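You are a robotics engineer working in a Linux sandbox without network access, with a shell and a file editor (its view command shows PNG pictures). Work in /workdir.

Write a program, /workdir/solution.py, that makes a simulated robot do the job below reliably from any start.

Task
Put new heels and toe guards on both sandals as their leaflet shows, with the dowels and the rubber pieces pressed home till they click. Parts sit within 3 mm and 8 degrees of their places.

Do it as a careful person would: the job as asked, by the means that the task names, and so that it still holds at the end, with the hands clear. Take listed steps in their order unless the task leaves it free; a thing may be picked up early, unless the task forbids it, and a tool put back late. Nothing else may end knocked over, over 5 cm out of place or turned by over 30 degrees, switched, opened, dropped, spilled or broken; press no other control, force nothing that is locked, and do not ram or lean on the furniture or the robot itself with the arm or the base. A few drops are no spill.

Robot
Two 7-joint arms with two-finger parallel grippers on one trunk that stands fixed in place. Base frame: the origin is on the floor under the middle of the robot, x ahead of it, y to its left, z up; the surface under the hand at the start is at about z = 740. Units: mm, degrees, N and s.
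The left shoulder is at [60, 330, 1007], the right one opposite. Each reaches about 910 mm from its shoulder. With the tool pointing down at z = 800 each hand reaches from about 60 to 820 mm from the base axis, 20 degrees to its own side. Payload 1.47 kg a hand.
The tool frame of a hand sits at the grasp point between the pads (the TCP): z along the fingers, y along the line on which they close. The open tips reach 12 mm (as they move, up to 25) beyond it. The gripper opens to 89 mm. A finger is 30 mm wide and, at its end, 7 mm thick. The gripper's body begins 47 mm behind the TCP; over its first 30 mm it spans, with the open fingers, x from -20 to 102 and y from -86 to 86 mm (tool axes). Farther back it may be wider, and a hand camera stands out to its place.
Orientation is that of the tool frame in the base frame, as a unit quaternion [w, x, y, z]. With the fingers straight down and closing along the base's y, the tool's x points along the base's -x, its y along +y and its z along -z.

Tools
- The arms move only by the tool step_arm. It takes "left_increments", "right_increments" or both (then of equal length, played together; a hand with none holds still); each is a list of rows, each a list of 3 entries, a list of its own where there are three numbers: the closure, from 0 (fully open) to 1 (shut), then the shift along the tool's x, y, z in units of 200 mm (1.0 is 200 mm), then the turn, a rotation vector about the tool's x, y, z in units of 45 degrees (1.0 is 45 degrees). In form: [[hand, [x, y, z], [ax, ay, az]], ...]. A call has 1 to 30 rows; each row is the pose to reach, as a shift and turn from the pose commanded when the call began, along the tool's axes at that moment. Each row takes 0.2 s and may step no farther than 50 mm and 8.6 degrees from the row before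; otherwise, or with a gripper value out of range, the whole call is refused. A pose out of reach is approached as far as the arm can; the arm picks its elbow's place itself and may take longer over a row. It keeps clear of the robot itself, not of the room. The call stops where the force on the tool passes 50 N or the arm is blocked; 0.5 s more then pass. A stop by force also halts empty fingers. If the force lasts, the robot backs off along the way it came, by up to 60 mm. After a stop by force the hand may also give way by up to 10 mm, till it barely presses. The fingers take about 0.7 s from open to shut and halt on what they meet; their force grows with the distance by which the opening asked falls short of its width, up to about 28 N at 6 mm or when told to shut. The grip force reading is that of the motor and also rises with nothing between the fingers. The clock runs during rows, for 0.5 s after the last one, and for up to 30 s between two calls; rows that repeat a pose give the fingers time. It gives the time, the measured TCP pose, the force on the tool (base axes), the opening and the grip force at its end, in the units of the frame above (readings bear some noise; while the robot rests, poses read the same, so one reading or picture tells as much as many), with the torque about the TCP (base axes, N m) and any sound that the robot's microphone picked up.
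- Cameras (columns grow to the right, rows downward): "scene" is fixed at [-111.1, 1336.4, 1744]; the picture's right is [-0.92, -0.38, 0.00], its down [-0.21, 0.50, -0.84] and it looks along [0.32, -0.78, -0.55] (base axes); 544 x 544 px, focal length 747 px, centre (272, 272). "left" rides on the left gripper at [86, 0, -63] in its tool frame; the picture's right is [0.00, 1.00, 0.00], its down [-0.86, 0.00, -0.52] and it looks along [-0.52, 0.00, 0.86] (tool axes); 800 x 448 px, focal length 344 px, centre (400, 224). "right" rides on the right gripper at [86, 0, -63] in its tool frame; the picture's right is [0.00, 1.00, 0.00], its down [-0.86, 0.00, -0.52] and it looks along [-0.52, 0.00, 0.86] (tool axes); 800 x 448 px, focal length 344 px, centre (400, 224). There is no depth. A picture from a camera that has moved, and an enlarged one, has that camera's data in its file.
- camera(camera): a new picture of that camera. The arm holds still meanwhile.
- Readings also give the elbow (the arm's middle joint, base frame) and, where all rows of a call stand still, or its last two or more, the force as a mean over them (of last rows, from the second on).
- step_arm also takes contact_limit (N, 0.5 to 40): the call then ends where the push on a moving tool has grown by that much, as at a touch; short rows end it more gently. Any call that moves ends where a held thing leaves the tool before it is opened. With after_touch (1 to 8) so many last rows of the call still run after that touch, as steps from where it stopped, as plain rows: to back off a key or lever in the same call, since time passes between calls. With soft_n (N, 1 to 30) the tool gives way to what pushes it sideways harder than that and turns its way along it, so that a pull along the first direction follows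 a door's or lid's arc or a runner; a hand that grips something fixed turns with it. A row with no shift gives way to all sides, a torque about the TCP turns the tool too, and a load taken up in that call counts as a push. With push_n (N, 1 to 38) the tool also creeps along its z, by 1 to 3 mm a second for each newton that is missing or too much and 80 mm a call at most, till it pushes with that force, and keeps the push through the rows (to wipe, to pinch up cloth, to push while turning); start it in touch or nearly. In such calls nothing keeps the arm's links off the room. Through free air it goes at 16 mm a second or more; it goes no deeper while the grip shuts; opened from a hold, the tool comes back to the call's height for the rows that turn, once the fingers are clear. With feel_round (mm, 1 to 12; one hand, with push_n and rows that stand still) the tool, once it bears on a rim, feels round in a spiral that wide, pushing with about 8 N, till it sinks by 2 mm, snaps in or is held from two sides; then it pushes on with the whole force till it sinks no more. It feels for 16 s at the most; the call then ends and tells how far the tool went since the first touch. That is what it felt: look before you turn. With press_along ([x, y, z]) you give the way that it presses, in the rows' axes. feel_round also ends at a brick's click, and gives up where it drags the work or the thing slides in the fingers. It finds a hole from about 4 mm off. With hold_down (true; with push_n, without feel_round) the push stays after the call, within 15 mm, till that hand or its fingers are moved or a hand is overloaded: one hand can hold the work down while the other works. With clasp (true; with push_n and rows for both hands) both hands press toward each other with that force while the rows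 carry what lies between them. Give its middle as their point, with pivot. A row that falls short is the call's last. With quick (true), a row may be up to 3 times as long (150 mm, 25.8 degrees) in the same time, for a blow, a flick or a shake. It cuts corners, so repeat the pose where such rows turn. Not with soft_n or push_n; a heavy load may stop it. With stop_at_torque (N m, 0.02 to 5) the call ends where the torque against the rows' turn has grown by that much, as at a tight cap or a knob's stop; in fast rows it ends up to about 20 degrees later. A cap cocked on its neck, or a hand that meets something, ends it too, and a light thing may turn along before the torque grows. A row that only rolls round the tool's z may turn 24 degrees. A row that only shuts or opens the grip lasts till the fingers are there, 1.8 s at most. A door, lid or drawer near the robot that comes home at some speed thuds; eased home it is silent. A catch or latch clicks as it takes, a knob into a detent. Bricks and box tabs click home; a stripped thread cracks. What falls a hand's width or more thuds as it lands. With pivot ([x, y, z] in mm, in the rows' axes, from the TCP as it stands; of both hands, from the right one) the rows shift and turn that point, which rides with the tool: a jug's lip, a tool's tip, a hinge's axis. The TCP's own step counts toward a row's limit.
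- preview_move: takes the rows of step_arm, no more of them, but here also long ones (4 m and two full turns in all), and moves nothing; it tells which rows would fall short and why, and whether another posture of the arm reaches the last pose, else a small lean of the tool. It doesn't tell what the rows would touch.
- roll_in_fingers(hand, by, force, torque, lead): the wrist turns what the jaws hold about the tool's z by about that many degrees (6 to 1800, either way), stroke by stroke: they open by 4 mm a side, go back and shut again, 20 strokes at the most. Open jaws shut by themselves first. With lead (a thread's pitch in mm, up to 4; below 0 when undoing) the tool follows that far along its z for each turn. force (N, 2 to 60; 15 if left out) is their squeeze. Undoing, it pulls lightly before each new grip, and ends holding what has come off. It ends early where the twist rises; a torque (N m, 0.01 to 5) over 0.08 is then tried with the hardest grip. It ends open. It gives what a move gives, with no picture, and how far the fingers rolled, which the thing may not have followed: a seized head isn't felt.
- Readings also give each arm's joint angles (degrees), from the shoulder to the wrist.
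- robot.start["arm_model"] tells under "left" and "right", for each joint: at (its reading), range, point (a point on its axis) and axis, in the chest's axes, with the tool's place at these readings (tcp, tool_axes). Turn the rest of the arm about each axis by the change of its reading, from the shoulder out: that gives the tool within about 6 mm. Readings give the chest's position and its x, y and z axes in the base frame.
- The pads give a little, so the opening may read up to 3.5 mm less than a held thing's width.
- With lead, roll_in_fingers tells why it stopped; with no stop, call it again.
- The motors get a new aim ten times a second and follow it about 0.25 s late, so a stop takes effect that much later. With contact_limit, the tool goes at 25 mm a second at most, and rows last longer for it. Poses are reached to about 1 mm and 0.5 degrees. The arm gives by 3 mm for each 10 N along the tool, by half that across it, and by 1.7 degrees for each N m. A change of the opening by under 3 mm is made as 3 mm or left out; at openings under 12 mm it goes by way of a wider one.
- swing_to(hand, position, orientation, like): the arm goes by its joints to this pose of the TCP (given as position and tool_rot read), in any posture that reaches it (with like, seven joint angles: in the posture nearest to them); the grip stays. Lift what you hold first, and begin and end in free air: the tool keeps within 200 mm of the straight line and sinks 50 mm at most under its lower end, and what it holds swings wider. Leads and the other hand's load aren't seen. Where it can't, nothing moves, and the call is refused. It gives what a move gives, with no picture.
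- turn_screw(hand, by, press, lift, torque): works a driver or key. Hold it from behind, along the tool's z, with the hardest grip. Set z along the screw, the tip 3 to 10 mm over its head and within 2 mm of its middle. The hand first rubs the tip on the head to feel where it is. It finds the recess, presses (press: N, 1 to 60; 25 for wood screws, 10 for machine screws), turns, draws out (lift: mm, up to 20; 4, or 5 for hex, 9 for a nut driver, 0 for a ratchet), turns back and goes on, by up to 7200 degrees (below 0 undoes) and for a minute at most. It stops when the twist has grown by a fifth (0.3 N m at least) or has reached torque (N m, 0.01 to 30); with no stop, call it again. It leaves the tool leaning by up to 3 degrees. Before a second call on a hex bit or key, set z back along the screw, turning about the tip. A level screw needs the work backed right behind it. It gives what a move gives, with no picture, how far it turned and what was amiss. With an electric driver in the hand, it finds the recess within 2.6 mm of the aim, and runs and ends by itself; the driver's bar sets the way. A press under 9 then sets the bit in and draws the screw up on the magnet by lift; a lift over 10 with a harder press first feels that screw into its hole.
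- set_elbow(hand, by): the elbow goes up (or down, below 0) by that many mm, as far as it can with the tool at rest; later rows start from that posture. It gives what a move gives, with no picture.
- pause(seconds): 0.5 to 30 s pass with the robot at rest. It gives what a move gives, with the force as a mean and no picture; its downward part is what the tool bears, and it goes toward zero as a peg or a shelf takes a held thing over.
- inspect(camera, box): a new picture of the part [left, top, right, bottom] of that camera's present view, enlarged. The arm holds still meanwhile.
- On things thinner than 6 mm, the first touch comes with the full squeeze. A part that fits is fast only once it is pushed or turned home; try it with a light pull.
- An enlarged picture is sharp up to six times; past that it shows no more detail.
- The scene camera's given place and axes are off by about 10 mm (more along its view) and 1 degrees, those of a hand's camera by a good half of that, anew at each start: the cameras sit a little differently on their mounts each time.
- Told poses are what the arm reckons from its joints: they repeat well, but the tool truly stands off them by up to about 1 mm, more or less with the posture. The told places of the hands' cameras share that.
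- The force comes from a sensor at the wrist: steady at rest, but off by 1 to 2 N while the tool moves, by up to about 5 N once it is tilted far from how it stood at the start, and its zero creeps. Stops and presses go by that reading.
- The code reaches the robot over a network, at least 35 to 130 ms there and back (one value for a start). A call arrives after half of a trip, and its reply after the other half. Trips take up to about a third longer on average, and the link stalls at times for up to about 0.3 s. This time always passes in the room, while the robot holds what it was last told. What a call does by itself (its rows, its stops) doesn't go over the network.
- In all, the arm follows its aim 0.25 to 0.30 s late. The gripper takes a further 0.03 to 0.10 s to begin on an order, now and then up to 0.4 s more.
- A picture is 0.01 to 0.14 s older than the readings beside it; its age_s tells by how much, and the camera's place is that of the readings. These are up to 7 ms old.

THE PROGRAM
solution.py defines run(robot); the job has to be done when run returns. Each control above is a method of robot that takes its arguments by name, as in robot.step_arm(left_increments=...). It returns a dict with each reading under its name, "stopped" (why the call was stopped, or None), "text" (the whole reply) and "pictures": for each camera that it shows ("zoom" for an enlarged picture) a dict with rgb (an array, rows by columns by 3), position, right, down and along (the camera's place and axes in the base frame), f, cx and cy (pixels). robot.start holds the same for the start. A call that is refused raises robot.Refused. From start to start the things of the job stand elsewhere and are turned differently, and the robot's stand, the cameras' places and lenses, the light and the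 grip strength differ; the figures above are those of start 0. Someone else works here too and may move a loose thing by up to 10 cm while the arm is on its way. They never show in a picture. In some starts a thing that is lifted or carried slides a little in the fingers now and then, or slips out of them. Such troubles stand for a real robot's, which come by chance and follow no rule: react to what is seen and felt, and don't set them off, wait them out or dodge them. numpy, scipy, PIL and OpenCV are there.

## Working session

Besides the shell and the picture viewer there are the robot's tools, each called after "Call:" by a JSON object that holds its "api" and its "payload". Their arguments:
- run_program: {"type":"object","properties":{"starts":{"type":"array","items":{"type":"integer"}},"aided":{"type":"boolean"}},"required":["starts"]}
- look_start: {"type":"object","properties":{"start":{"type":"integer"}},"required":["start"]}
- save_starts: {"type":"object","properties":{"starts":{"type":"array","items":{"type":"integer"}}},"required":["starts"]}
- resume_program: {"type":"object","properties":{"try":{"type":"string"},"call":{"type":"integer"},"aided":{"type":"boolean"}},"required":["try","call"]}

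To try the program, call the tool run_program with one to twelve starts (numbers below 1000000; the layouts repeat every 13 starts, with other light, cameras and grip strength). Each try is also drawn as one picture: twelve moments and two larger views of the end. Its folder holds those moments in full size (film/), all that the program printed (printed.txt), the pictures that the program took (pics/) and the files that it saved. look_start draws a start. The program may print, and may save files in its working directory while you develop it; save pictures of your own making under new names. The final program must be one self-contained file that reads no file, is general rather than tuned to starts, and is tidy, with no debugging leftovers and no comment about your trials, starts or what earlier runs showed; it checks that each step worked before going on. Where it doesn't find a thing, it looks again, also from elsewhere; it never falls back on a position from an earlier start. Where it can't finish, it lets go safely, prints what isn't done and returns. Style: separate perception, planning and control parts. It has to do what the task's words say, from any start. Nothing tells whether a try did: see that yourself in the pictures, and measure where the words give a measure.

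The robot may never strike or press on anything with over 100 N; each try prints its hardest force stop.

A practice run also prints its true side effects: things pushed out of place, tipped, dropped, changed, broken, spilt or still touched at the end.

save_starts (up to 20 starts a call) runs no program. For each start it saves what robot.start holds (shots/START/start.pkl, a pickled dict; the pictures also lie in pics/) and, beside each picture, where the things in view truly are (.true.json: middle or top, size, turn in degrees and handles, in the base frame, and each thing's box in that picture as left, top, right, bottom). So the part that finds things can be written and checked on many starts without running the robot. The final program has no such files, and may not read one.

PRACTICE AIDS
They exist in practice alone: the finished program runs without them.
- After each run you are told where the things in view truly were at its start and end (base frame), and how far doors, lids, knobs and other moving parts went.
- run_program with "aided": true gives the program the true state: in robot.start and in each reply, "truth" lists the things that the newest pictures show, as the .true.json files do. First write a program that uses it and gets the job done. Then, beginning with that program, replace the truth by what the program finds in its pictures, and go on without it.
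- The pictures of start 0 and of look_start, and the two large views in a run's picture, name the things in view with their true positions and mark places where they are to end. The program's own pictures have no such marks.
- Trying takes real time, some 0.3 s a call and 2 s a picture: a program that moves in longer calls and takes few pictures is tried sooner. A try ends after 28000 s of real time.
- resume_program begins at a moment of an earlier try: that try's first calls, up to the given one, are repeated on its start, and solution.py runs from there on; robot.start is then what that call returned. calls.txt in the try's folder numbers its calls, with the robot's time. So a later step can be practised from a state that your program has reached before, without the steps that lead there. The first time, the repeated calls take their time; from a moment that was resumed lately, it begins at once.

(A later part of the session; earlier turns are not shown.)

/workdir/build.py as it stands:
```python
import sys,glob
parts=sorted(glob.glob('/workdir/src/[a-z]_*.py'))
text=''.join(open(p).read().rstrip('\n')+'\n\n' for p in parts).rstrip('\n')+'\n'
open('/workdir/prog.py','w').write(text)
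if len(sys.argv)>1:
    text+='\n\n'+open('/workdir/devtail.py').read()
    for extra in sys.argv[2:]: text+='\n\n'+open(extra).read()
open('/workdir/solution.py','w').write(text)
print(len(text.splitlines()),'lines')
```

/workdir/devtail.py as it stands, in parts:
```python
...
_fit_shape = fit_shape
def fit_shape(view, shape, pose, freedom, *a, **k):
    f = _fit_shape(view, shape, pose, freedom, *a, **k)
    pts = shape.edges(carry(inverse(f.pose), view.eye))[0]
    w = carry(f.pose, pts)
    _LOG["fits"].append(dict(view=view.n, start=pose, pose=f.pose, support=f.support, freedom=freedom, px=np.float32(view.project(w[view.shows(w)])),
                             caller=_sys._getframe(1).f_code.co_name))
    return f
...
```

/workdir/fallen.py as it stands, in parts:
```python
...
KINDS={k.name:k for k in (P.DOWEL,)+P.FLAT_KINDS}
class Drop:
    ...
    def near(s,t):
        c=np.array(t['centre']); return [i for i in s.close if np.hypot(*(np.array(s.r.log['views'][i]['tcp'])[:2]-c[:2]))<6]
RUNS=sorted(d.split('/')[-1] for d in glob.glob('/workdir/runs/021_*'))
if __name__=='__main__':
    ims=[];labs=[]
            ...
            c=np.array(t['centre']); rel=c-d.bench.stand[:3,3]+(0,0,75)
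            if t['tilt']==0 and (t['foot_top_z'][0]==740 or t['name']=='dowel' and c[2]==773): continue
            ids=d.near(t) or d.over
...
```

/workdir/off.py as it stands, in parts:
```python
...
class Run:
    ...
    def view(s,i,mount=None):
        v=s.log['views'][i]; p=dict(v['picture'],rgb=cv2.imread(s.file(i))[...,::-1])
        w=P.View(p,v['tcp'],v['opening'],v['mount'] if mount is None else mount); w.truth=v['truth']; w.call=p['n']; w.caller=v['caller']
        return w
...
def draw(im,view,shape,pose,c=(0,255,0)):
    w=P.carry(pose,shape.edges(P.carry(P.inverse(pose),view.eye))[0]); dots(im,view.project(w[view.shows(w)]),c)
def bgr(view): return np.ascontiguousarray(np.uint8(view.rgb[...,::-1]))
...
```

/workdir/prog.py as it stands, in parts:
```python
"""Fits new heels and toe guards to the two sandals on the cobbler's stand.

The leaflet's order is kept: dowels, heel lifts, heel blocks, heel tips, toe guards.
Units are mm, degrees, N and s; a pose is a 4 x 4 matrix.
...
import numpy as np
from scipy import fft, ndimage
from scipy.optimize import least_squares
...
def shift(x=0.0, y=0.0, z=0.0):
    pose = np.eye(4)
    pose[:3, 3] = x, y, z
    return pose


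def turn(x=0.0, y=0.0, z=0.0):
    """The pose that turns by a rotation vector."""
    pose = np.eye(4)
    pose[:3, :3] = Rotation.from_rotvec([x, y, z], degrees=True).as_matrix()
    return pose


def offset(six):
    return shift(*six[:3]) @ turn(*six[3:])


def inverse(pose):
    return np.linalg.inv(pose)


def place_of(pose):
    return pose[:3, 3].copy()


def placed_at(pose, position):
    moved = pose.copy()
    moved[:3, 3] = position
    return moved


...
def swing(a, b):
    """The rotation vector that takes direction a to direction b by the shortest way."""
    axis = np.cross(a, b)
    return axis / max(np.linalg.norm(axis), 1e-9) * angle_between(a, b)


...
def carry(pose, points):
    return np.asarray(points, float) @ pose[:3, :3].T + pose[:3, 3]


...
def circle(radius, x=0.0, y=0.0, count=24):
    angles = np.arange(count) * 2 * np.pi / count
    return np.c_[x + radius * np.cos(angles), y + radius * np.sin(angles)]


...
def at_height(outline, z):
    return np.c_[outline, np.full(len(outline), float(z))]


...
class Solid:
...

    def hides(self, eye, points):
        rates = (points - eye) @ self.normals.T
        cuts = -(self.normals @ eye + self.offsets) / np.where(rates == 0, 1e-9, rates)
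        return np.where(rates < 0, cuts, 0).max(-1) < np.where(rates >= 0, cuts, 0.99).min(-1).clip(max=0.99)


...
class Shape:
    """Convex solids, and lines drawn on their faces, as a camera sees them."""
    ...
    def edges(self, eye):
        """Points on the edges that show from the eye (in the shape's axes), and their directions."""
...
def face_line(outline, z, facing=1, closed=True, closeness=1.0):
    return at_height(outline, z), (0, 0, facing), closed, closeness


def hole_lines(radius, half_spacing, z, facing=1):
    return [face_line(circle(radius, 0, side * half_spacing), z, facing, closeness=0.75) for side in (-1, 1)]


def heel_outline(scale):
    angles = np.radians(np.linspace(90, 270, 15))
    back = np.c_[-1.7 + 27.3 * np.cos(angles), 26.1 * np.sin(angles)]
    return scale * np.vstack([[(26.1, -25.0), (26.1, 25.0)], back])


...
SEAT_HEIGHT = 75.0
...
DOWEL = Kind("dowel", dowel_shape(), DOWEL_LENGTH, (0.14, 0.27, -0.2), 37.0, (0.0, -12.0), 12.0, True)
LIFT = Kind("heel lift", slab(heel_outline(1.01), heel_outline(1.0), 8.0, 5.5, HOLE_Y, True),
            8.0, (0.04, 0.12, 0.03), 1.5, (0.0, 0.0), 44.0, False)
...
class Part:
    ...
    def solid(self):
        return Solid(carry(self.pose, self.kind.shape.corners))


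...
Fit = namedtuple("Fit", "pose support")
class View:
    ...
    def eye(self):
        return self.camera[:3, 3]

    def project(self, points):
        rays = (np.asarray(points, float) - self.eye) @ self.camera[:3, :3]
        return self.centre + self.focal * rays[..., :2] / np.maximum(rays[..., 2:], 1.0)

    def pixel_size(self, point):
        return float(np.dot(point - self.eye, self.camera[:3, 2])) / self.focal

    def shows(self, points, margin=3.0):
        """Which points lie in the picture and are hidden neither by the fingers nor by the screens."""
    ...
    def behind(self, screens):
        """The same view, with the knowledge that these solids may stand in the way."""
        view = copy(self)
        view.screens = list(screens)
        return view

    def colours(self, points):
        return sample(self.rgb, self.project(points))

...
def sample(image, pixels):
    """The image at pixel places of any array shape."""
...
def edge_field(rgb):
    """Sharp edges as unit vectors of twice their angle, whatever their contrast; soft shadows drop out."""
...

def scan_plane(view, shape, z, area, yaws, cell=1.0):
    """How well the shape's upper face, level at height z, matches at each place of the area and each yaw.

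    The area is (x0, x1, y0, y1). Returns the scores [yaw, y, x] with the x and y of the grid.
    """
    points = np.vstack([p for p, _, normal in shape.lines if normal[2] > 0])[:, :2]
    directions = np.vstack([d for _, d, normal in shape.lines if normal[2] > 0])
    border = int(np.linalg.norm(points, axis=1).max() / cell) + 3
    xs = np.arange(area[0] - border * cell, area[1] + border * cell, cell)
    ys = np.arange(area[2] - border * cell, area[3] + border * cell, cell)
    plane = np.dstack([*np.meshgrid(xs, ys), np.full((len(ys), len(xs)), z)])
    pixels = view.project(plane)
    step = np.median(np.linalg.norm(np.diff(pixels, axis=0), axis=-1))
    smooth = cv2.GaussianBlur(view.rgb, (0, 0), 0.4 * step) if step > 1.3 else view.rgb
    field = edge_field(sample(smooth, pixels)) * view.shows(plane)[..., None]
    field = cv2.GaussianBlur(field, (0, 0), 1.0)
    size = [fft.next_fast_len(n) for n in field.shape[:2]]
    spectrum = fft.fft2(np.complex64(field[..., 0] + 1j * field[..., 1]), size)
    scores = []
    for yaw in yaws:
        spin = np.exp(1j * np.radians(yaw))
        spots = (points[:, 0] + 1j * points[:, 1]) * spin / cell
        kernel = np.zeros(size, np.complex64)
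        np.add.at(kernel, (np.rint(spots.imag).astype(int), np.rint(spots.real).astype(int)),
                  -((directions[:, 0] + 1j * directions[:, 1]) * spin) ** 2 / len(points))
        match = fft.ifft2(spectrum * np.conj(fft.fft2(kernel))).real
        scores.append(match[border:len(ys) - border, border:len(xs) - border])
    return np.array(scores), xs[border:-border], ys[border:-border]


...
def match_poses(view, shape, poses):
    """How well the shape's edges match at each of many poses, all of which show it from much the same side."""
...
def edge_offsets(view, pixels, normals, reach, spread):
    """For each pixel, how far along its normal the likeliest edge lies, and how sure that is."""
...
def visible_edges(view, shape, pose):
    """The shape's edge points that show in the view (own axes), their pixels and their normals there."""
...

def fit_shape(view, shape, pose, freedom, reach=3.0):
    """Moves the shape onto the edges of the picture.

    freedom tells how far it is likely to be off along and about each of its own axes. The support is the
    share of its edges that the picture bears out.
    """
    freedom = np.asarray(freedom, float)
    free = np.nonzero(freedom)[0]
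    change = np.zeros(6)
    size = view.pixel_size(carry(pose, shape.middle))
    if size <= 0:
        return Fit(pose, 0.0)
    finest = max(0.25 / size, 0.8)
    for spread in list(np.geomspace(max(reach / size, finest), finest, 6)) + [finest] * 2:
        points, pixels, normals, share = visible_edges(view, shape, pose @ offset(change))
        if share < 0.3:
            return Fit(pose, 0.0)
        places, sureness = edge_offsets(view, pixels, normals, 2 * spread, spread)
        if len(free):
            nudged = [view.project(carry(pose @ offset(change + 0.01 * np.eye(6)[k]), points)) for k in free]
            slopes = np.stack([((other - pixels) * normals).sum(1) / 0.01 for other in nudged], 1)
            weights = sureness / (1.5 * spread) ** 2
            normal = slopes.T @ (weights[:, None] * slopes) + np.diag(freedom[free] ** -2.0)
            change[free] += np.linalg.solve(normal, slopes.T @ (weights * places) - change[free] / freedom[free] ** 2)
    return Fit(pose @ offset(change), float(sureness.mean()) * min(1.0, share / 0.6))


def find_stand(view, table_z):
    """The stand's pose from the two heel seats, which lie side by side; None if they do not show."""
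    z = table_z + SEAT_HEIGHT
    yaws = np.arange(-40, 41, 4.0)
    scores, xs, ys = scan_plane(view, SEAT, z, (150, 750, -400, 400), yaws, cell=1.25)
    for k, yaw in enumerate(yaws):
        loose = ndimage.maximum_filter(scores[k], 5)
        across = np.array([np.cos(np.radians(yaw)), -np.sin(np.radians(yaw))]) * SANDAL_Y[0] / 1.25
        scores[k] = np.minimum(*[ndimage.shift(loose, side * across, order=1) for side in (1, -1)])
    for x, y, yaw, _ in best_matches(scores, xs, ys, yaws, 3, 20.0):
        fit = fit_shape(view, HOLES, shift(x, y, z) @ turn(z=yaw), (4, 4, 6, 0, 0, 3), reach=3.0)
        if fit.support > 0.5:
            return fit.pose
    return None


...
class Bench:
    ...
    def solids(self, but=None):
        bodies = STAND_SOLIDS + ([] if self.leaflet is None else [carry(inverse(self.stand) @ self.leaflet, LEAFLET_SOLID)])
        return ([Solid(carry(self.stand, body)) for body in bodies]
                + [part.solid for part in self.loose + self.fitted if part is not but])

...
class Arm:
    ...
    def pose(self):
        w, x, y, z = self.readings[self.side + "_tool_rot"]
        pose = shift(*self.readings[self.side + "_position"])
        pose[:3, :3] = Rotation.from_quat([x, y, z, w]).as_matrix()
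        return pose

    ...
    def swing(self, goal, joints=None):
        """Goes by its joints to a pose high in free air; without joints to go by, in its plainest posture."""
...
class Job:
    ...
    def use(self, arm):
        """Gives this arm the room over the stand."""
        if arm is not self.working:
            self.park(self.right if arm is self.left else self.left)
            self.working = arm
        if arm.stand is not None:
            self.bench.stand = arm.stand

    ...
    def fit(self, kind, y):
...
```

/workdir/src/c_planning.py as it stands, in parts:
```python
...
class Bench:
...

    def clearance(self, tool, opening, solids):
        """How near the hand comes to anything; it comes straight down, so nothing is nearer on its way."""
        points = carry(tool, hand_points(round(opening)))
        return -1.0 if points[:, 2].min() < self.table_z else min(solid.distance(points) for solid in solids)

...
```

View /tmp/o.png

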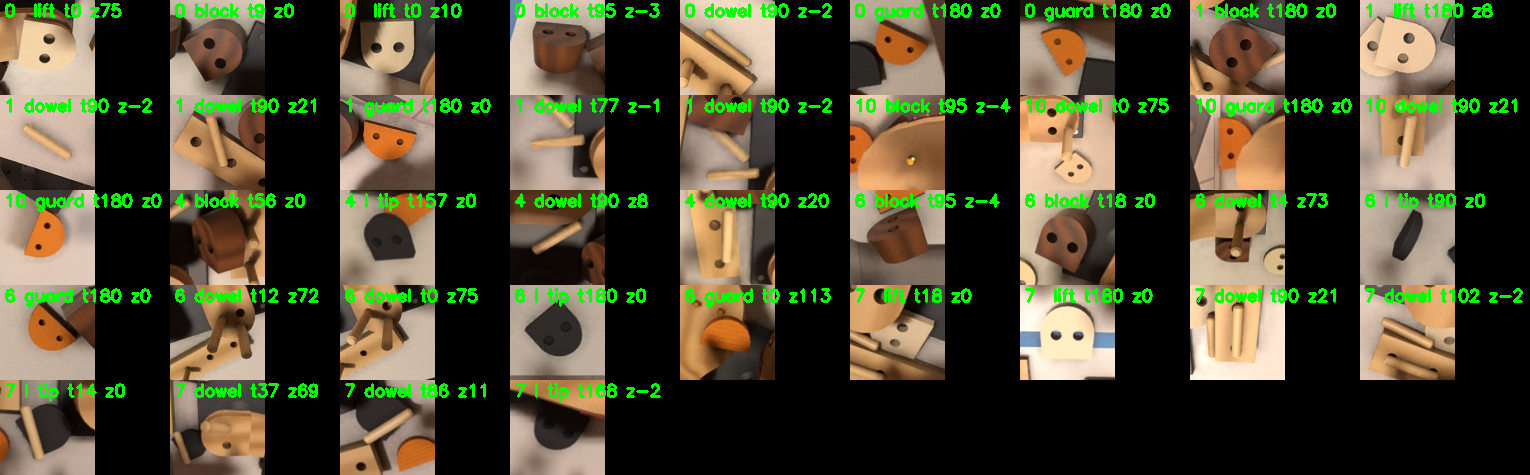

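```bash
cd /workdir; cat >> fallen.py <<'EOF'
def tiles(ims,labs,cols,w,out='/tmp/o.png'):
    ts=[]
    for im,l in zip(ims,labs):
        t=cv2.resize(im,(w,w),interpolation=cv2.INTER_CUBIC); cv2.putText(t,l,(3,13),0,.42,(0,255,0),1,cv2.LINE_AA); ts.append(t)
    while len(ts)%cols: ts.append(np.zeros_like(ts[0]))
    cv2.imwrite(out,np.vstack([np.hstack(ts[i:i+cols]) for i in range(0,len(ts),cols)]))
def crop(v,c,half,im=None):
    u,w=v.project(c); h=half/v.pixel_size(c)
    return cv2.getRectSubPix(bgr(v) if im is None else im,(int(2*h),int(2*h)),(float(u),float(w)))
EOF
sed -i "s/^if __name__=='__main__':/if 0:/" fallen.py; python3 - <<'EOF'
from fallen import *
ims=[];labs=[]
for n in RUNS:
    d=Drop(n)
    for t in d.parts:
        if t['name']=='heel lift' and n[9:] in ('1','7','4') and t['tilt'] in (0,180):
            for i in d.near(t):
                v=d.r.view(i); ims.append(crop(v,np.array(t['centre']),38)); labs.append('%s t%d'%(n[9:],t['tilt']))
print(len(ims)); tiles(ims,labs,5,300)
EOF
```

```text
10
```

View /tmp/o.png

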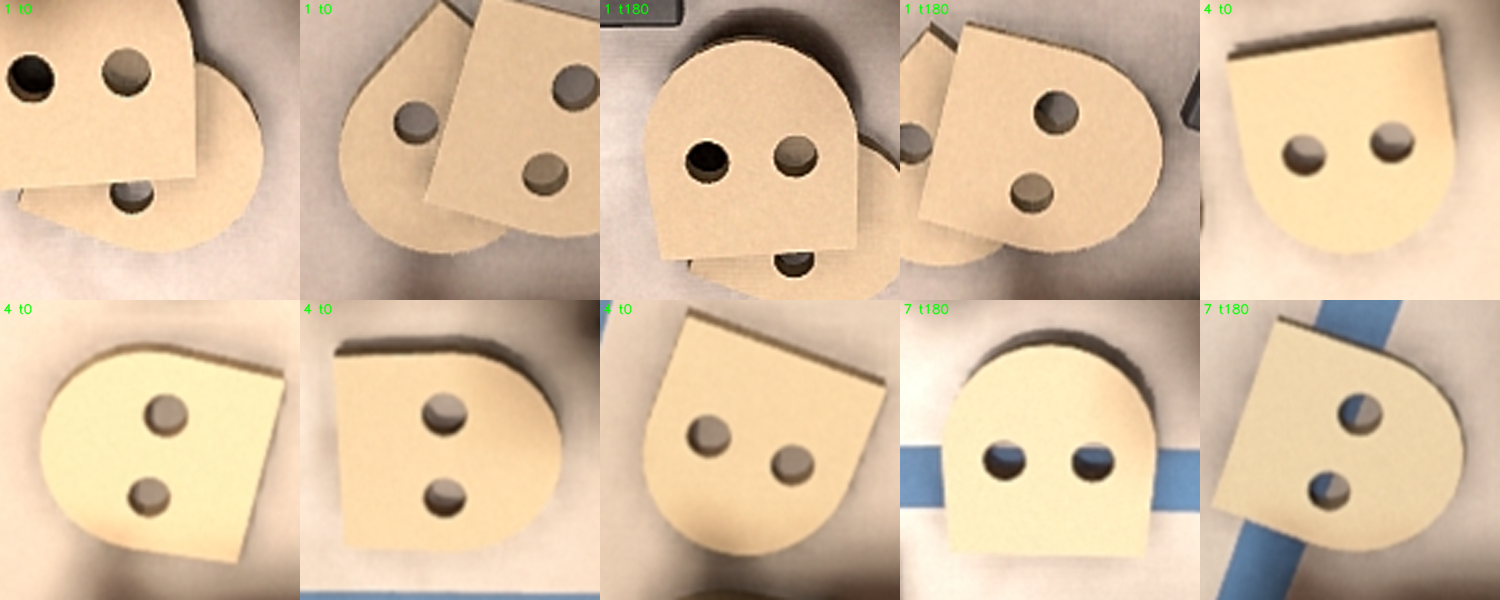

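```bash
cd /workdir; cat > t20.py <<'EOF'
from fallen import *
from prog import *
def rim_scale(v,pose):
    out=heel_outline(1.0)
    sh=Shape(lines=[face_line(out,0)],spacing=1.0)
    pts,px,nr,share=visible_edges(v,sh,pose)
    size=v.pixel_size(place_of(pose))
    pl,su=edge_offsets(v,px,nr,1.2/size,0.8/size)
    cols=[]
    for d in (shift(0.01),shift(0,0.01),turn(z=0.01),np.diag([1.0001,1.0001,1,1])):
        cols.append(((v.project(carry(pose@d,pts))-px)*nr).sum(1)/0.01)
    A=np.stack(cols,1); w=su.copy()
    for _ in range(4):
        x=np.linalg.lstsq(A*w[:,None]**.5,pl*w**.5,rcond=None)[0]; r=(pl-A@x)*size; w=su/(1+(r/0.15)**2)
    return x[3],np.median(np.abs(r))
face=Shape(lines=[face_line(heel_outline(1.005),0)]+hole_lines(5.5,11,0))
for n in RUNS:
    d=Drop(n)
    for t in d.parts:
        if t['name']=='heel lift' and t['tilt'] in (0,180):
            c=np.array(t['centre']); res=[]
            for i in d.near(t)+d.over:
                v=d.r.view(i); side=d.r.log['views'][i]['picture']['name']
                if np.linalg.norm(v.project(c)-v.centre)>200: continue
                z=t['foot_top_z'][1]-740+d.stands[side][2,3]-75
                poses=[shift(c[0]+dx,c[1]+dy,z)@turn(z=y)@shift(1.5) for y in range(0,360,3) for dx in (-1.5,0,1.5) for dy in (-1.5,0,1.5)]
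                p=poses[int(match_poses(v,face,poses).argmax())]
                f=fit_shape(v,face,p,(2,2,0,0,0,3),1.5)
                if f.support>0.7: res.append('%.2f(%.2f,%d)'%(*rim_scale(v,f.pose),v.pixel_size(c)*v.focal))
            print(n,t['tilt'],t['foot_top_z'],*res)
EOF
python3 t20.py
```

```text
021_start0 0 [815.0, 823.0] -0.20(0.04,171) -0.01(0.04,172) -0.21(0.06,214) 0.05(0.03,212)
021_start0 0 [750.0, 758.0] 0.27(0.06,212) 0.26(0.04,212) 0.80(0.05,278) 0.62(0.05,277)
021_start1 0 [740.0, 748.0]
021_start1 180 [748.0, 756.0] 2.09(0.07,218) 1.99(0.04,218) 1.92(0.06,284) 1.93(0.06,283) 2.07(0.09,283)
021_start10 0 [740.0, 748.0] 0.08(0.04,241) -0.03(0.04,240) -0.17(0.06,307) -0.02(0.07,307)
021_start10 0 [740.0, 748.0] 0.15(0.05,241) 0.09(0.05,240) 0.24(0.06,308) 0.31(0.07,307)
021_start4 0 [740.0, 748.0] 0.38(0.07,224) 0.24(0.05,224) -0.09(0.06,291) 0.20(0.07,291)
021_start4 0 [740.0, 748.0] 0.17(0.07,223) 0.05(0.07,224) 0.30(0.09,291) 0.14(0.10,291) -0.02(0.07,291)
021_start6 0 [740.0, 748.0] 0.07(0.05,243) -0.04(0.05,243) -0.37(0.06,310) 0.30(0.08,309) -0.35(0.09,310)
021_start6 0 [740.0, 748.0] 0.26(0.03,243) -0.01(0.06,243) -0.14(0.07,310) -0.14(0.10,309)
021_start7 180 [740.0, 748.0] 2.19(0.05,228) 2.17(0.12,295) 1.99(0.10,294)
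```

```bash
cd /workdir; sed -i 's/slab(heel_outline(1.01), heel_outline(1.0), 8.0/slab(heel_outline(1.02), heel_outline(1.0), 8.0/' src/a_geometry.py; python3 build.py; cat > t21.py <<'EOF'
from fallen import *
from prog import *
def tints(v,bench):
    g=carry(bench.stand,np.dstack([*np.meshgrid(np.arange(-170.,220,10),np.arange(-250.,245,10)),np.full((50,39),-75.)]).reshape(-1,3))
    g=g[v.behind(bench.solids()).shows(g)]
    tab=np.median(v.colours(g),0)
    r,gg,b=np.moveaxis(np.log((cv2.GaussianBlur(v.rgb,(0,0),1.2)+8)/(tab+8)),-1,0)
    return np.dstack([r-gg,gg-b,(r+gg+b)/3]),tab
if __name__=='__main__':
  acc={k:[] for k in list(KINDS)+['table','plate','sole']}
  for n in RUNS:
    d=Drop(n)
    for i in d.over+d.close[::3]:
        v=d.r.view(i); T,tab=tints(v,d.bench); vb=v.behind(d.bench.solids())
        for t in d.parts:
            c=np.array(t['centre'])
            if not vb.shows(c[None]+(0,0,6),30).all(): continue
            rad={'dowel':2,'heel block':15,'heel lift':19,'heel tip':12,'toe guard':6}[t['name']]
            acc[t['name']].append(np.median(sample(T,v.project(c+at_height(circle(rad),0))),0))
        for name,pts in (('plate',[(60,0,-67),(100,5,-67),(-30,0,-67)]),('sole',[(130,60,37),(130,-60,37),(60,60,14)]),('table',[(x,y,-75) for x in (-160,-50,180) for y in (-130,130,-230,230)])):
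            p=carry(d.bench.stand,pts); p=p[vb.shows(p+(0,0,3),10)]
            acc[name]+=list(sample(T,v.project(p))) if len(p) else []
  for k,a in acc.items():
    a=np.array(a); print(k,len(a)); print(np.percentile(a,[2,10,50,90,98],axis=0).T)
  import matplotlib; matplotlib.use('Agg'); import matplotlib.pyplot as plt
  f,ax=plt.subplots(1,2,figsize=(13,6))
  for k,a in acc.items():
    a=np.array(a); ax[0].plot(a[:,0],a[:,1],'.',label=k,ms=4); ax[1].plot(a[:,2],a[:,1],'.',ms=4)
  ax[0].legend(); plt.savefig('/tmp/o.png',dpi=80)
EOF
python3 t21.py
```

```text
1503 lines
dowel 199
[[ 0.05  0.09  0.18  0.29  0.35]
 [ 0.18  0.22  0.32  0.44  0.49]
 [-1.35 -1.07 -0.41  0.01  0.16]]
heel lift 82
[[-0.06 -0.01  0.04  0.1   0.2 ]
 [ 0.07  0.09  0.12  0.16  0.26]
 [-0.9  -0.56  0.04  0.19  0.45]]
heel block 58
[[ 0.09  0.14  0.31  0.42  0.44]
 [-0.04  0.03  0.18  0.35  0.37]
 [-1.79 -1.45 -0.92 -0.44 -0.29]]
heel tip 73
[[-0.08 -0.05 -0.02  0.01  0.03]
 [-0.1  -0.08 -0.05 -0.03 -0.  ]
 [-2.09 -1.74 -1.21 -1.08 -0.93]]
toe guard 73
[[ 0.41  0.46  0.49  0.6   0.69]
 [ 0.7   0.84  0.93  1.1   1.21]
 [-1.72 -1.15 -0.62 -0.46 -0.25]]
table 503
[[-0.08 -0.03 -0.    0.1   0.18]
 [-0.07 -0.04 -0.    0.1   0.19]
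 [-1.31 -0.81  0.02  0.19  0.44]]
plate 103
[[-0.09 -0.05  0.02  0.16  0.26]
 [-0.1  -0.08 -0.02  0.13  0.29]
 [-2.16 -2.01 -0.99 -0.07  0.05]]
sole 85
[[ 0.09  0.15  0.19  0.32  0.41]
 [ 0.16  0.25  0.34  0.42  0.48]
 [-1.42 -1.03 -0.21  0.13  0.19]]Traceback (most recent call last):
  File "/workdir/t21.py", line 25, in <module>
    import matplotlib; matplotlib.use('Agg'); import matplotlib.pyplot as plt
    ^^^^^^^^^^^^^^^^^
ModuleNotFoundError: No module named 'matplotlib'
```

```bash
cd /workdir; python3 - <<'EOF'
p='src/b_perception.py'; s=open(p).read()
old=s[s.index("def fit_shape("):s.index("def find_stand(")]
new='''def fit_shape(views, shape, pose, freedom, reach=3.0):
    """Moves the shape onto the edges of one view or of several.

    freedom tells how far it is likely to be off along and about each of its own axes. The support is the
    share of its edges that the pictures bear out.
    """
    views = views if isinstance(views, list) else [views]
    freedom = np.asarray(freedom, float)
    free = np.nonzero(freedom)[0]
    change = np.zeros(6)
    for progress in (0.0, 0.2, 0.4, 0.6, 0.8, 1.0, 1.0, 1.0):
        normal, pull, supports = np.diag(freedom[free] ** -2.0), -change[free] / freedom[free] ** 2, []
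        for view in views:
            size = view.pixel_size(carry(pose, shape.middle))
            points, pixels, normals, share = visible_edges(view, shape, pose @ offset(change))
            if size <= 0 or share < 0.3:
                continue
            finest = max(0.25 / size, 0.8)
            spread = finest ** progress * max(reach / size, finest) ** (1 - progress)
            places, sureness = edge_offsets(view, pixels, normals, 2 * spread, spread)
            supports.append(sureness.mean() * min(1.0, share / 0.6))
            nudged = [view.project(carry(pose @ offset(change + 0.01 * np.eye(6)[k]), points)) for k in free]
            slopes = np.stack([((other - pixels) * normals).sum(1) / 0.01 for other in nudged], 1)
            weights = sureness / (1.5 * spread) ** 2
            normal += slopes.T @ (weights[:, None] * slopes)
            pull += slopes.T @ (weights * places)
        if not supports:
            return Fit(pose, 0.0)
        change[free] += np.linalg.solve(normal, pull)
    return Fit(pose @ offset(change), float(np.mean(supports)))


'''
s=s.replace(old,new)
old=s[s.index("    pixels = view.project(plane)\n    step"):s.index("    size = [fft.next_fast_len")]
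s=s.replace(old,"    field = cv2.GaussianBlur(plane_field(view, plane), (0, 0), 1.0)\n")
s=s.replace('''def scan_plane(''','''def plane_field(view, plane):
    """The edge field of the picture as it falls on a grid of points in space."""
    pixels = view.project(plane)
    step = np.median(np.linalg.norm(np.diff(pixels, axis=0), axis=-1))
    smooth = cv2.GaussianBlur(view.rgb, (0, 0), 0.4 * step) if step > 1.3 else view.rgb
    return edge_field(sample(smooth, pixels)) * view.shows(plane)[..., None]


def scan_plane(''')
s+='''

# ----- a part that has fallen may lie any way up

CELL, TILE, SPAN = 2.5, 8, 17  # mm to a cell; cells from its middle to the rim of a tile and of an outline


@lru_cache(maxsize=None)
def outline_bank(shape):
    """The shape's edges as they show from all sides: how it is turned in the camera's axes, and the patterns."""
    if shape is DOWEL.shape:
        sides = [turn(x=angle) for angle in (10, 20, 30, 42, 55, 70, 90)]
    else:
        rings = [(angle, int(round(18 * np.sin(np.radians(angle)))) or 1) for angle in range(0, 181, 18)]
        sides = [turn(x=angle) @ turn(z=k * 360 / count) for angle, count in rings for k in range(count)]
    turns, rows, columns, values = [], [], [], []
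    for side in sides:
        pose = shift(z=250.0) @ side @ shift(*-shape.middle)
        points, directions = [part[::2] for part in shape.edges(place_of(inverse(pose)))]
        here, there = [250.0 * (p[:, 0] + 1j * p[:, 1]) / p[:, 2] for p in (carry(pose, points), carry(pose, points + 0.1 * directions))]
        for angle in np.arange(0.0, 360.0, 12.0):
            spin = np.exp(1j * np.radians(angle))
            spots = here * spin / CELL + SPAN * (1 + 1j)
            pattern = -np.exp(2j * np.angle((there - here) * spin)) / (len(points) + 12)
            cells = np.int32(np.rint(spots.imag) * (2 * SPAN + 1) + np.rint(spots.real))
            columns += [cells, cells + (2 * SPAN + 1) ** 2]
            values += [pattern.real, pattern.imag]
            rows.append(np.full(2 * len(cells), len(turns)))
            turns.append(turn(z=angle) @ side)
    entries = np.float32(np.concatenate(values)), (np.concatenate(rows), np.concatenate(columns))
    return np.array(turns), sparse.csr_matrix(entries, (len(turns), 2 * (2 * SPAN + 1) ** 2))


def likeness(view, kind, table_points):
    """A picture of how far each pixel may belong to a part of this kind, in light or shade."""
    table = np.median(view.colours(table_points[view.shows(table_points)]), 0)
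    red, green, blue = np.moveaxis(np.log((cv2.GaussianBlur(view.rgb, (0, 0), 1.0) + 8) / (table + 8)), -1, 0)
    light = (red + green + blue) / 3 - kind.tint[2]
    warmth = np.clip(-0.1 * light, 0.0, 0.1)
    odds = (((red - green - kind.tint[0] - warmth) / 0.14) ** 2 + ((green - blue - kind.tint[1] - warmth) / 0.17) ** 2
            + (light / np.where(light > 0, 0.6, 1.5)) ** 2)
    return np.float32(1.0 / (1.0 + (odds / 1.8) ** 3))


def scan_tile(view, kind, colour, middle, count):
    """The best matches, as (score, pose), of a part that lies in any way near the middle of a tile."""
    frame = shift(*middle) @ turn(*swing(view.camera[:3, 2], middle - view.eye)) @ placed_at(view.camera, (0, 0, 0))
    ticks = np.arange(-2 * (TILE + SPAN), 2 * (TILE + SPAN) + 1) * CELL / 2
    plane = carry(frame, np.dstack([*np.meshgrid(ticks, ticks), np.zeros((len(ticks), len(ticks)))]))
    like = sample(colour, view.project(plane)) * view.shows(plane)
    core = cv2.GaussianBlur(like, (0, 0), 2.0 if kind is DOWEL else 4.0)[2 * SPAN:-2 * SPAN:2, 2 * SPAN:-2 * SPAN:2]
    rows, columns = np.nonzero(core > 0.45)
    if not len(rows):
        return []
    field = plane_field(view, plane) * cv2.dilate(like, np.ones((5, 5), np.uint8))[..., None]
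    field = np.float32(cv2.GaussianBlur(field, (0, 0), 1.3)[::2, ::2])
    patches = np.lib.stride_tricks.sliding_window_view(field, (2 * SPAN + 1,) * 2, (0, 1))[rows, columns]
    turns, patterns = outline_bank(kind.shape)
    scores = patterns @ np.ascontiguousarray(patches.reshape(len(rows), -1).T)
    matches, spots, best = [], scores.argmax(1), scores.max(1)
    for _ in range(count):
        k = best.argmax()
        x, y = CELL * (columns[spots[k]] - TILE), CELL * (rows[spots[k]] - TILE)
        matches.append((best[k], frame @ shift(x, y) @ turns[k] @ shift(*-kind.shape.middle)))
        best[np.einsum("nij,ij->n", turns, turns[k]) > 2 + 2 * np.cos(np.radians(25.0))] = -1.0
    return matches


def colour_share(view, kind, colour, pose):
    """How much of the part's outline, at the pose, has its colour."""
    middle = carry(pose, kind.shape.middle)
    rim = carry(pose, Shape(kind.shape.solids).edges(carry(inverse(pose), view.eye))[0])
    inside = np.vstack([middle + share * (rim - middle) for share in (0.6, 0.8)])
    inside = inside[view.shows(inside)]
    return float(sample(colour, view.project(inside)).mean()) if len(inside) else 0.0


def fit_freely(views, kind, pose, leeway, reach):
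    """The fit of a part that may be off in every way."""
    return fit_shape(views, kind.shape, pose, (leeway, leeway, leeway, 10, 10, 0 if kind is DOWEL else 10), reach)


def spot_fallen(view, kind, tiles, table_points):
    """Fits of what may be a part of this kind on the tiles, however it lies; the best first."""
    colour = likeness(view, kind, table_points)
    matches = [match for tile in tiles[view.shows(tiles, -20.0)] for match in scan_tile(view, kind, colour, tile, 3)]
    fits = [fit_freely(view, kind, pose, 5.0, 3.0) for _, pose in sorted(matches, key=lambda match: -match[0])[:40]]
    return sorted((Fit(fit.pose, fit.support * colour_share(view, kind, colour, fit.pose) ** 0.5) for fit in fits),
                  key=lambda fit: -fit.support)
'''
open(p,'w').write(s)
p='src/a_geometry.py'; s=open(p).read()
s=s.replace("from scipy import fft, ndimage","from scipy import fft, ndimage, sparse")
s=s.replace('''    def hides(self, eye, points):''','''    def top_at(self, points):
        """The height of its upper side over or under each point; minus infinity beside it."""
        slants = self.normals[:, 2]
        heights = -(points[:, :2] @ self.normals[:, :2].T + self.offsets) / np.where(np.abs(slants) < 1e-6, 1e-6, slants)
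        top, bottom = heights[:, slants > -1e-6].min(1), heights[:, slants <= -1e-6].max(1)
        return np.where(top >= bottom, top, -np.inf)

    def hides(self, eye, points):''')
open(p,'w').write(s)
p='src/c_planning.py'; s=open(p).read()
s=s.replace('''    def clearance(self, tool''','''    def table_points(self, spacing):
        return carry(self.stand, [(x, y, -SEAT_HEIGHT) for x in np.arange(-200, 321, spacing) for y in np.arange(-280, 401, spacing)])

    def tiles(self):
        """Where the middle of a fallen part may be, give or take 20 mm: on the table or on top of a thing."""
        points = self.table_points(40.0)
        tops = np.max([solid.top_at(points) for solid in self.solids()], axis=0)
        high = (tops > self.table_z + 30.0) & (tops < self.table_z + 130.0)
        return np.vstack([points, np.c_[points[high, :2], tops[high]]]) + (0.0, 0.0, 14.0)

    def clearance(self, tool''')
open(p,'w').write(s)
p='devtail.py'; s=open(p).read()
s=s.replace('''    f = _fit_shape(view, shape, pose, freedom, *a, **k)
''','''    f = _fit_shape(view, shape, pose, freedom, *a, **k)
    view = view[-1] if isinstance(view, list) else view
''')
open(p,'w').write(s)
EOF
python3 build.py; cat > t22.py <<'EOF'
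from fallen import *
from prog import *
import time
out=[]
for n in [r for r in RUNS if len(sys.argv)<2 or r[9:] in sys.argv[1:]]:
    d=Drop(n); b=d.bench; sol=b.solids(); tiles_=b.tiles(); tp=b.table_points(15.0)
    for kind in KINDS.values():
        true=[t for t in d.parts if t['name']==kind.name]; best=[0]*len(true); false=[]; t0=time.time()
        for i in d.over[1::3]+d.over[3:6:2]:
            v=d.r.view(i).behind(sol)
            for f in spot_fallen(v,kind,tiles_,tp):
                m=carry(f.pose,kind.shape.middle)
                e=[np.linalg.norm(v.project(m)-v.project(np.array(t['centre'])))*v.pixel_size(m) for t in true]
                if e and min(e)<12: k=int(np.argmin(e)); best[k]=max(best[k],f.support)
                elif f.support>0.4 and all(np.linalg.norm(m-x[1])>20 for x in false): false.append((f.support,m,i,f.pose))
        false.sort(key=lambda x:-x[0]); out+=[(n,kind.name,*x) for x in false[:3]]
        print(n[9:],kind.name[-5:],' '.join('%.2f(t%d z%d)'%(s,t['tilt'],t['foot_top_z'][0]-740) for s,t in zip(best,true)),'| false',' '.join('%.2f'%x[0] for x in false[:6]),'%.0fs'%(time.time()-t0),flush=True)
pickle.dump(out,open('/tmp/false%s.pkl'%(sys.argv[1] if len(sys.argv)>1 else ''),'wb'))
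EOF
export OMP_NUM_THREADS=1 OPENBLAS_NUM_THREADS=1; (python3 t22.py 0 1 4 > /tmp/a.txt 2>&1 &  python3 t22.py 6 7 10 > /tmp/b.txt 2>&1; wait); cat /tmp/a.txt /tmp/b.txt
```

```text
1618 lines
0 dowel 0.00(t0 z5) 0.85(t90 z-2) 0.00(t0 z5) 0.00(t0 z5) | false 0.75 0.71 0.68 0.67 0.65 0.65 18s
0  lift 0.85(t0 z75) 0.96(t0 z10) | false 0.81 0.80 0.79 0.78 0.78 0.76 30s
0 block 0.87(t9 z0) 0.61(t95 z-3) | false 0.85 0.61 0.58 0.55 0.49 0.48 22s
0 l tip 0.92(t0 z0) 0.93(t0 z0) | false 0.72 0.71 0.70 0.70 0.69 0.68 21s
0 guard 0.93(t180 z0) 0.97(t180 z0) | false 0.64 0.52 0.49 12s
1 dowel 0.90(t90 z-2) 0.00(t90 z21) 0.87(t77 z-1) 0.88(t90 z-2) | false 0.76 0.73 0.72 0.72 0.68 0.66 19s
1  lift 0.00(t0 z0) 0.89(t180 z8) | false 0.82 0.81 0.79 0.73 0.68 0.67 32s
1 block 0.93(t180 z0) 0.91(t0 z0) | false 0.59 0.58 0.53 0.51 0.49 0.49 19s
1 l tip 0.99(t0 z0) 0.91(t0 z0) | false 0.76 0.75 0.72 0.71 0.71 0.67 20s
1 guard 0.65(t180 z0) 0.94(t0 z0) | false 0.52 0.47 11s
4 dowel 0.00(t0 z5) 0.00(t0 z5) 0.94(t90 z8) 0.00(t90 z20) | false 0.77 0.73 0.69 0.64 0.63 0.56 18s
4  lift 0.83(t0 z0) 0.87(t0 z0) | false 0.84 0.84 0.69 0.69 0.65 0.63 28s
4 block 0.72(t56 z0) 0.62(t0 z0) | false 0.65 0.63 0.63 0.54 0.51 0.46 17s
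4 l tip 0.85(t157 z0) 0.83(t0 z0) | false 0.75 0.66 0.65 0.65 0.63 0.61 20s
4 guard 0.86(t0 z0) 0.64(t0 z0) | false 0.57 0.42 12s
10 dowel 0.63(t0 z75) 0.00(t0 z5) 0.00(t0 z5) 0.75(t90 z21) | false 0.78 0.66 0.62 0.61 0.60 0.59 19s
10  lift 0.92(t0 z0) 0.00(t0 z0) | false 0.77 0.73 0.67 0.67 0.65 0.64 37s
10 block 0.32(t95 z-4) 0.83(t0 z0) | false 0.58 0.55 0.49 0.47 0.43 0.43 22s
10 l tip 0.92(t0 z0) 0.97(t0 z0) | false 0.75 0.74 0.66 0.65 0.64 0.62 26s
10 guard 0.71(t180 z0) 0.97(t180 z0) | false 0.53 14s
6 dowel 0.57(t4 z73) 0.00(t0 z5) 0.71(t12 z72) 0.67(t0 z75) | false 0.66 0.60 0.60 0.58 0.58 0.56 20s
6  lift 0.92(t0 z0) 0.00(t0 z0) | false 0.87 0.83 0.78 0.71 0.70 0.65 34s
6 block 0.50(t95 z-4) 0.84(t18 z0) | false 0.65 0.60 0.56 0.53 0.53 0.52 20s
6 l tip 0.97(t90 z0) 0.67(t180 z0) | false 0.80 0.78 0.68 0.68 0.67 0.66 25s
6 guard 0.94(t180 z0) 0.83(t0 z113) | false 0.63 0.49 0.43 0.40 14s
7 dowel 0.00(t90 z21) 0.76(t102 z-2) 0.81(t37 z69) 0.89(t86 z11) | false 0.71 0.70 0.63 0.61 0.57 0.57 19s
7  lift 0.89(t18 z0) 0.82(t180 z0) | false 0.84 0.81 0.74 0.72 0.70 0.68 31s
7 block 0.87(t0 z0) 0.00(t0 z0) | false 0.52 0.47 0.46 0.46 0.45 0.44 20s
7 l tip 0.65(t14 z0) 0.82(t168 z-2) | false 0.72 0.70 0.64 0.63 0.63 0.62 22s
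7 guard 0.78(t0 z0) 0.96(t0 z0) | false 0.42 13s
```

```bash
cd /workdir; cat > t23.py <<'EOF'
from fallen import *
from prog import *
out=pickle.load(open('/tmp/false0.pkl','rb'))+pickle.load(open('/tmp/false6.pkl','rb'))
out=[o for o in out if o[2]>float(sys.argv[1])]
ims=[];labs=[];D={}
for n,name,s,m,i,pose in sorted(out,key=lambda o:(o[1],-o[2]))[:50]:
    d=D.setdefault(n,None) or Drop(n); D[n]=d
    v=d.r.view(i); im=bgr(v); draw(im,v,KINDS[name].shape,pose); ims.append(crop(v,m,55,im)); labs.append('%s %s %.2f z%d'%(n[9:],name[-5:],s,m[2]-740))
tiles(ims,labs,10,155)
EOF
python3 t23.py 0.69
```

```text
(no output)
```

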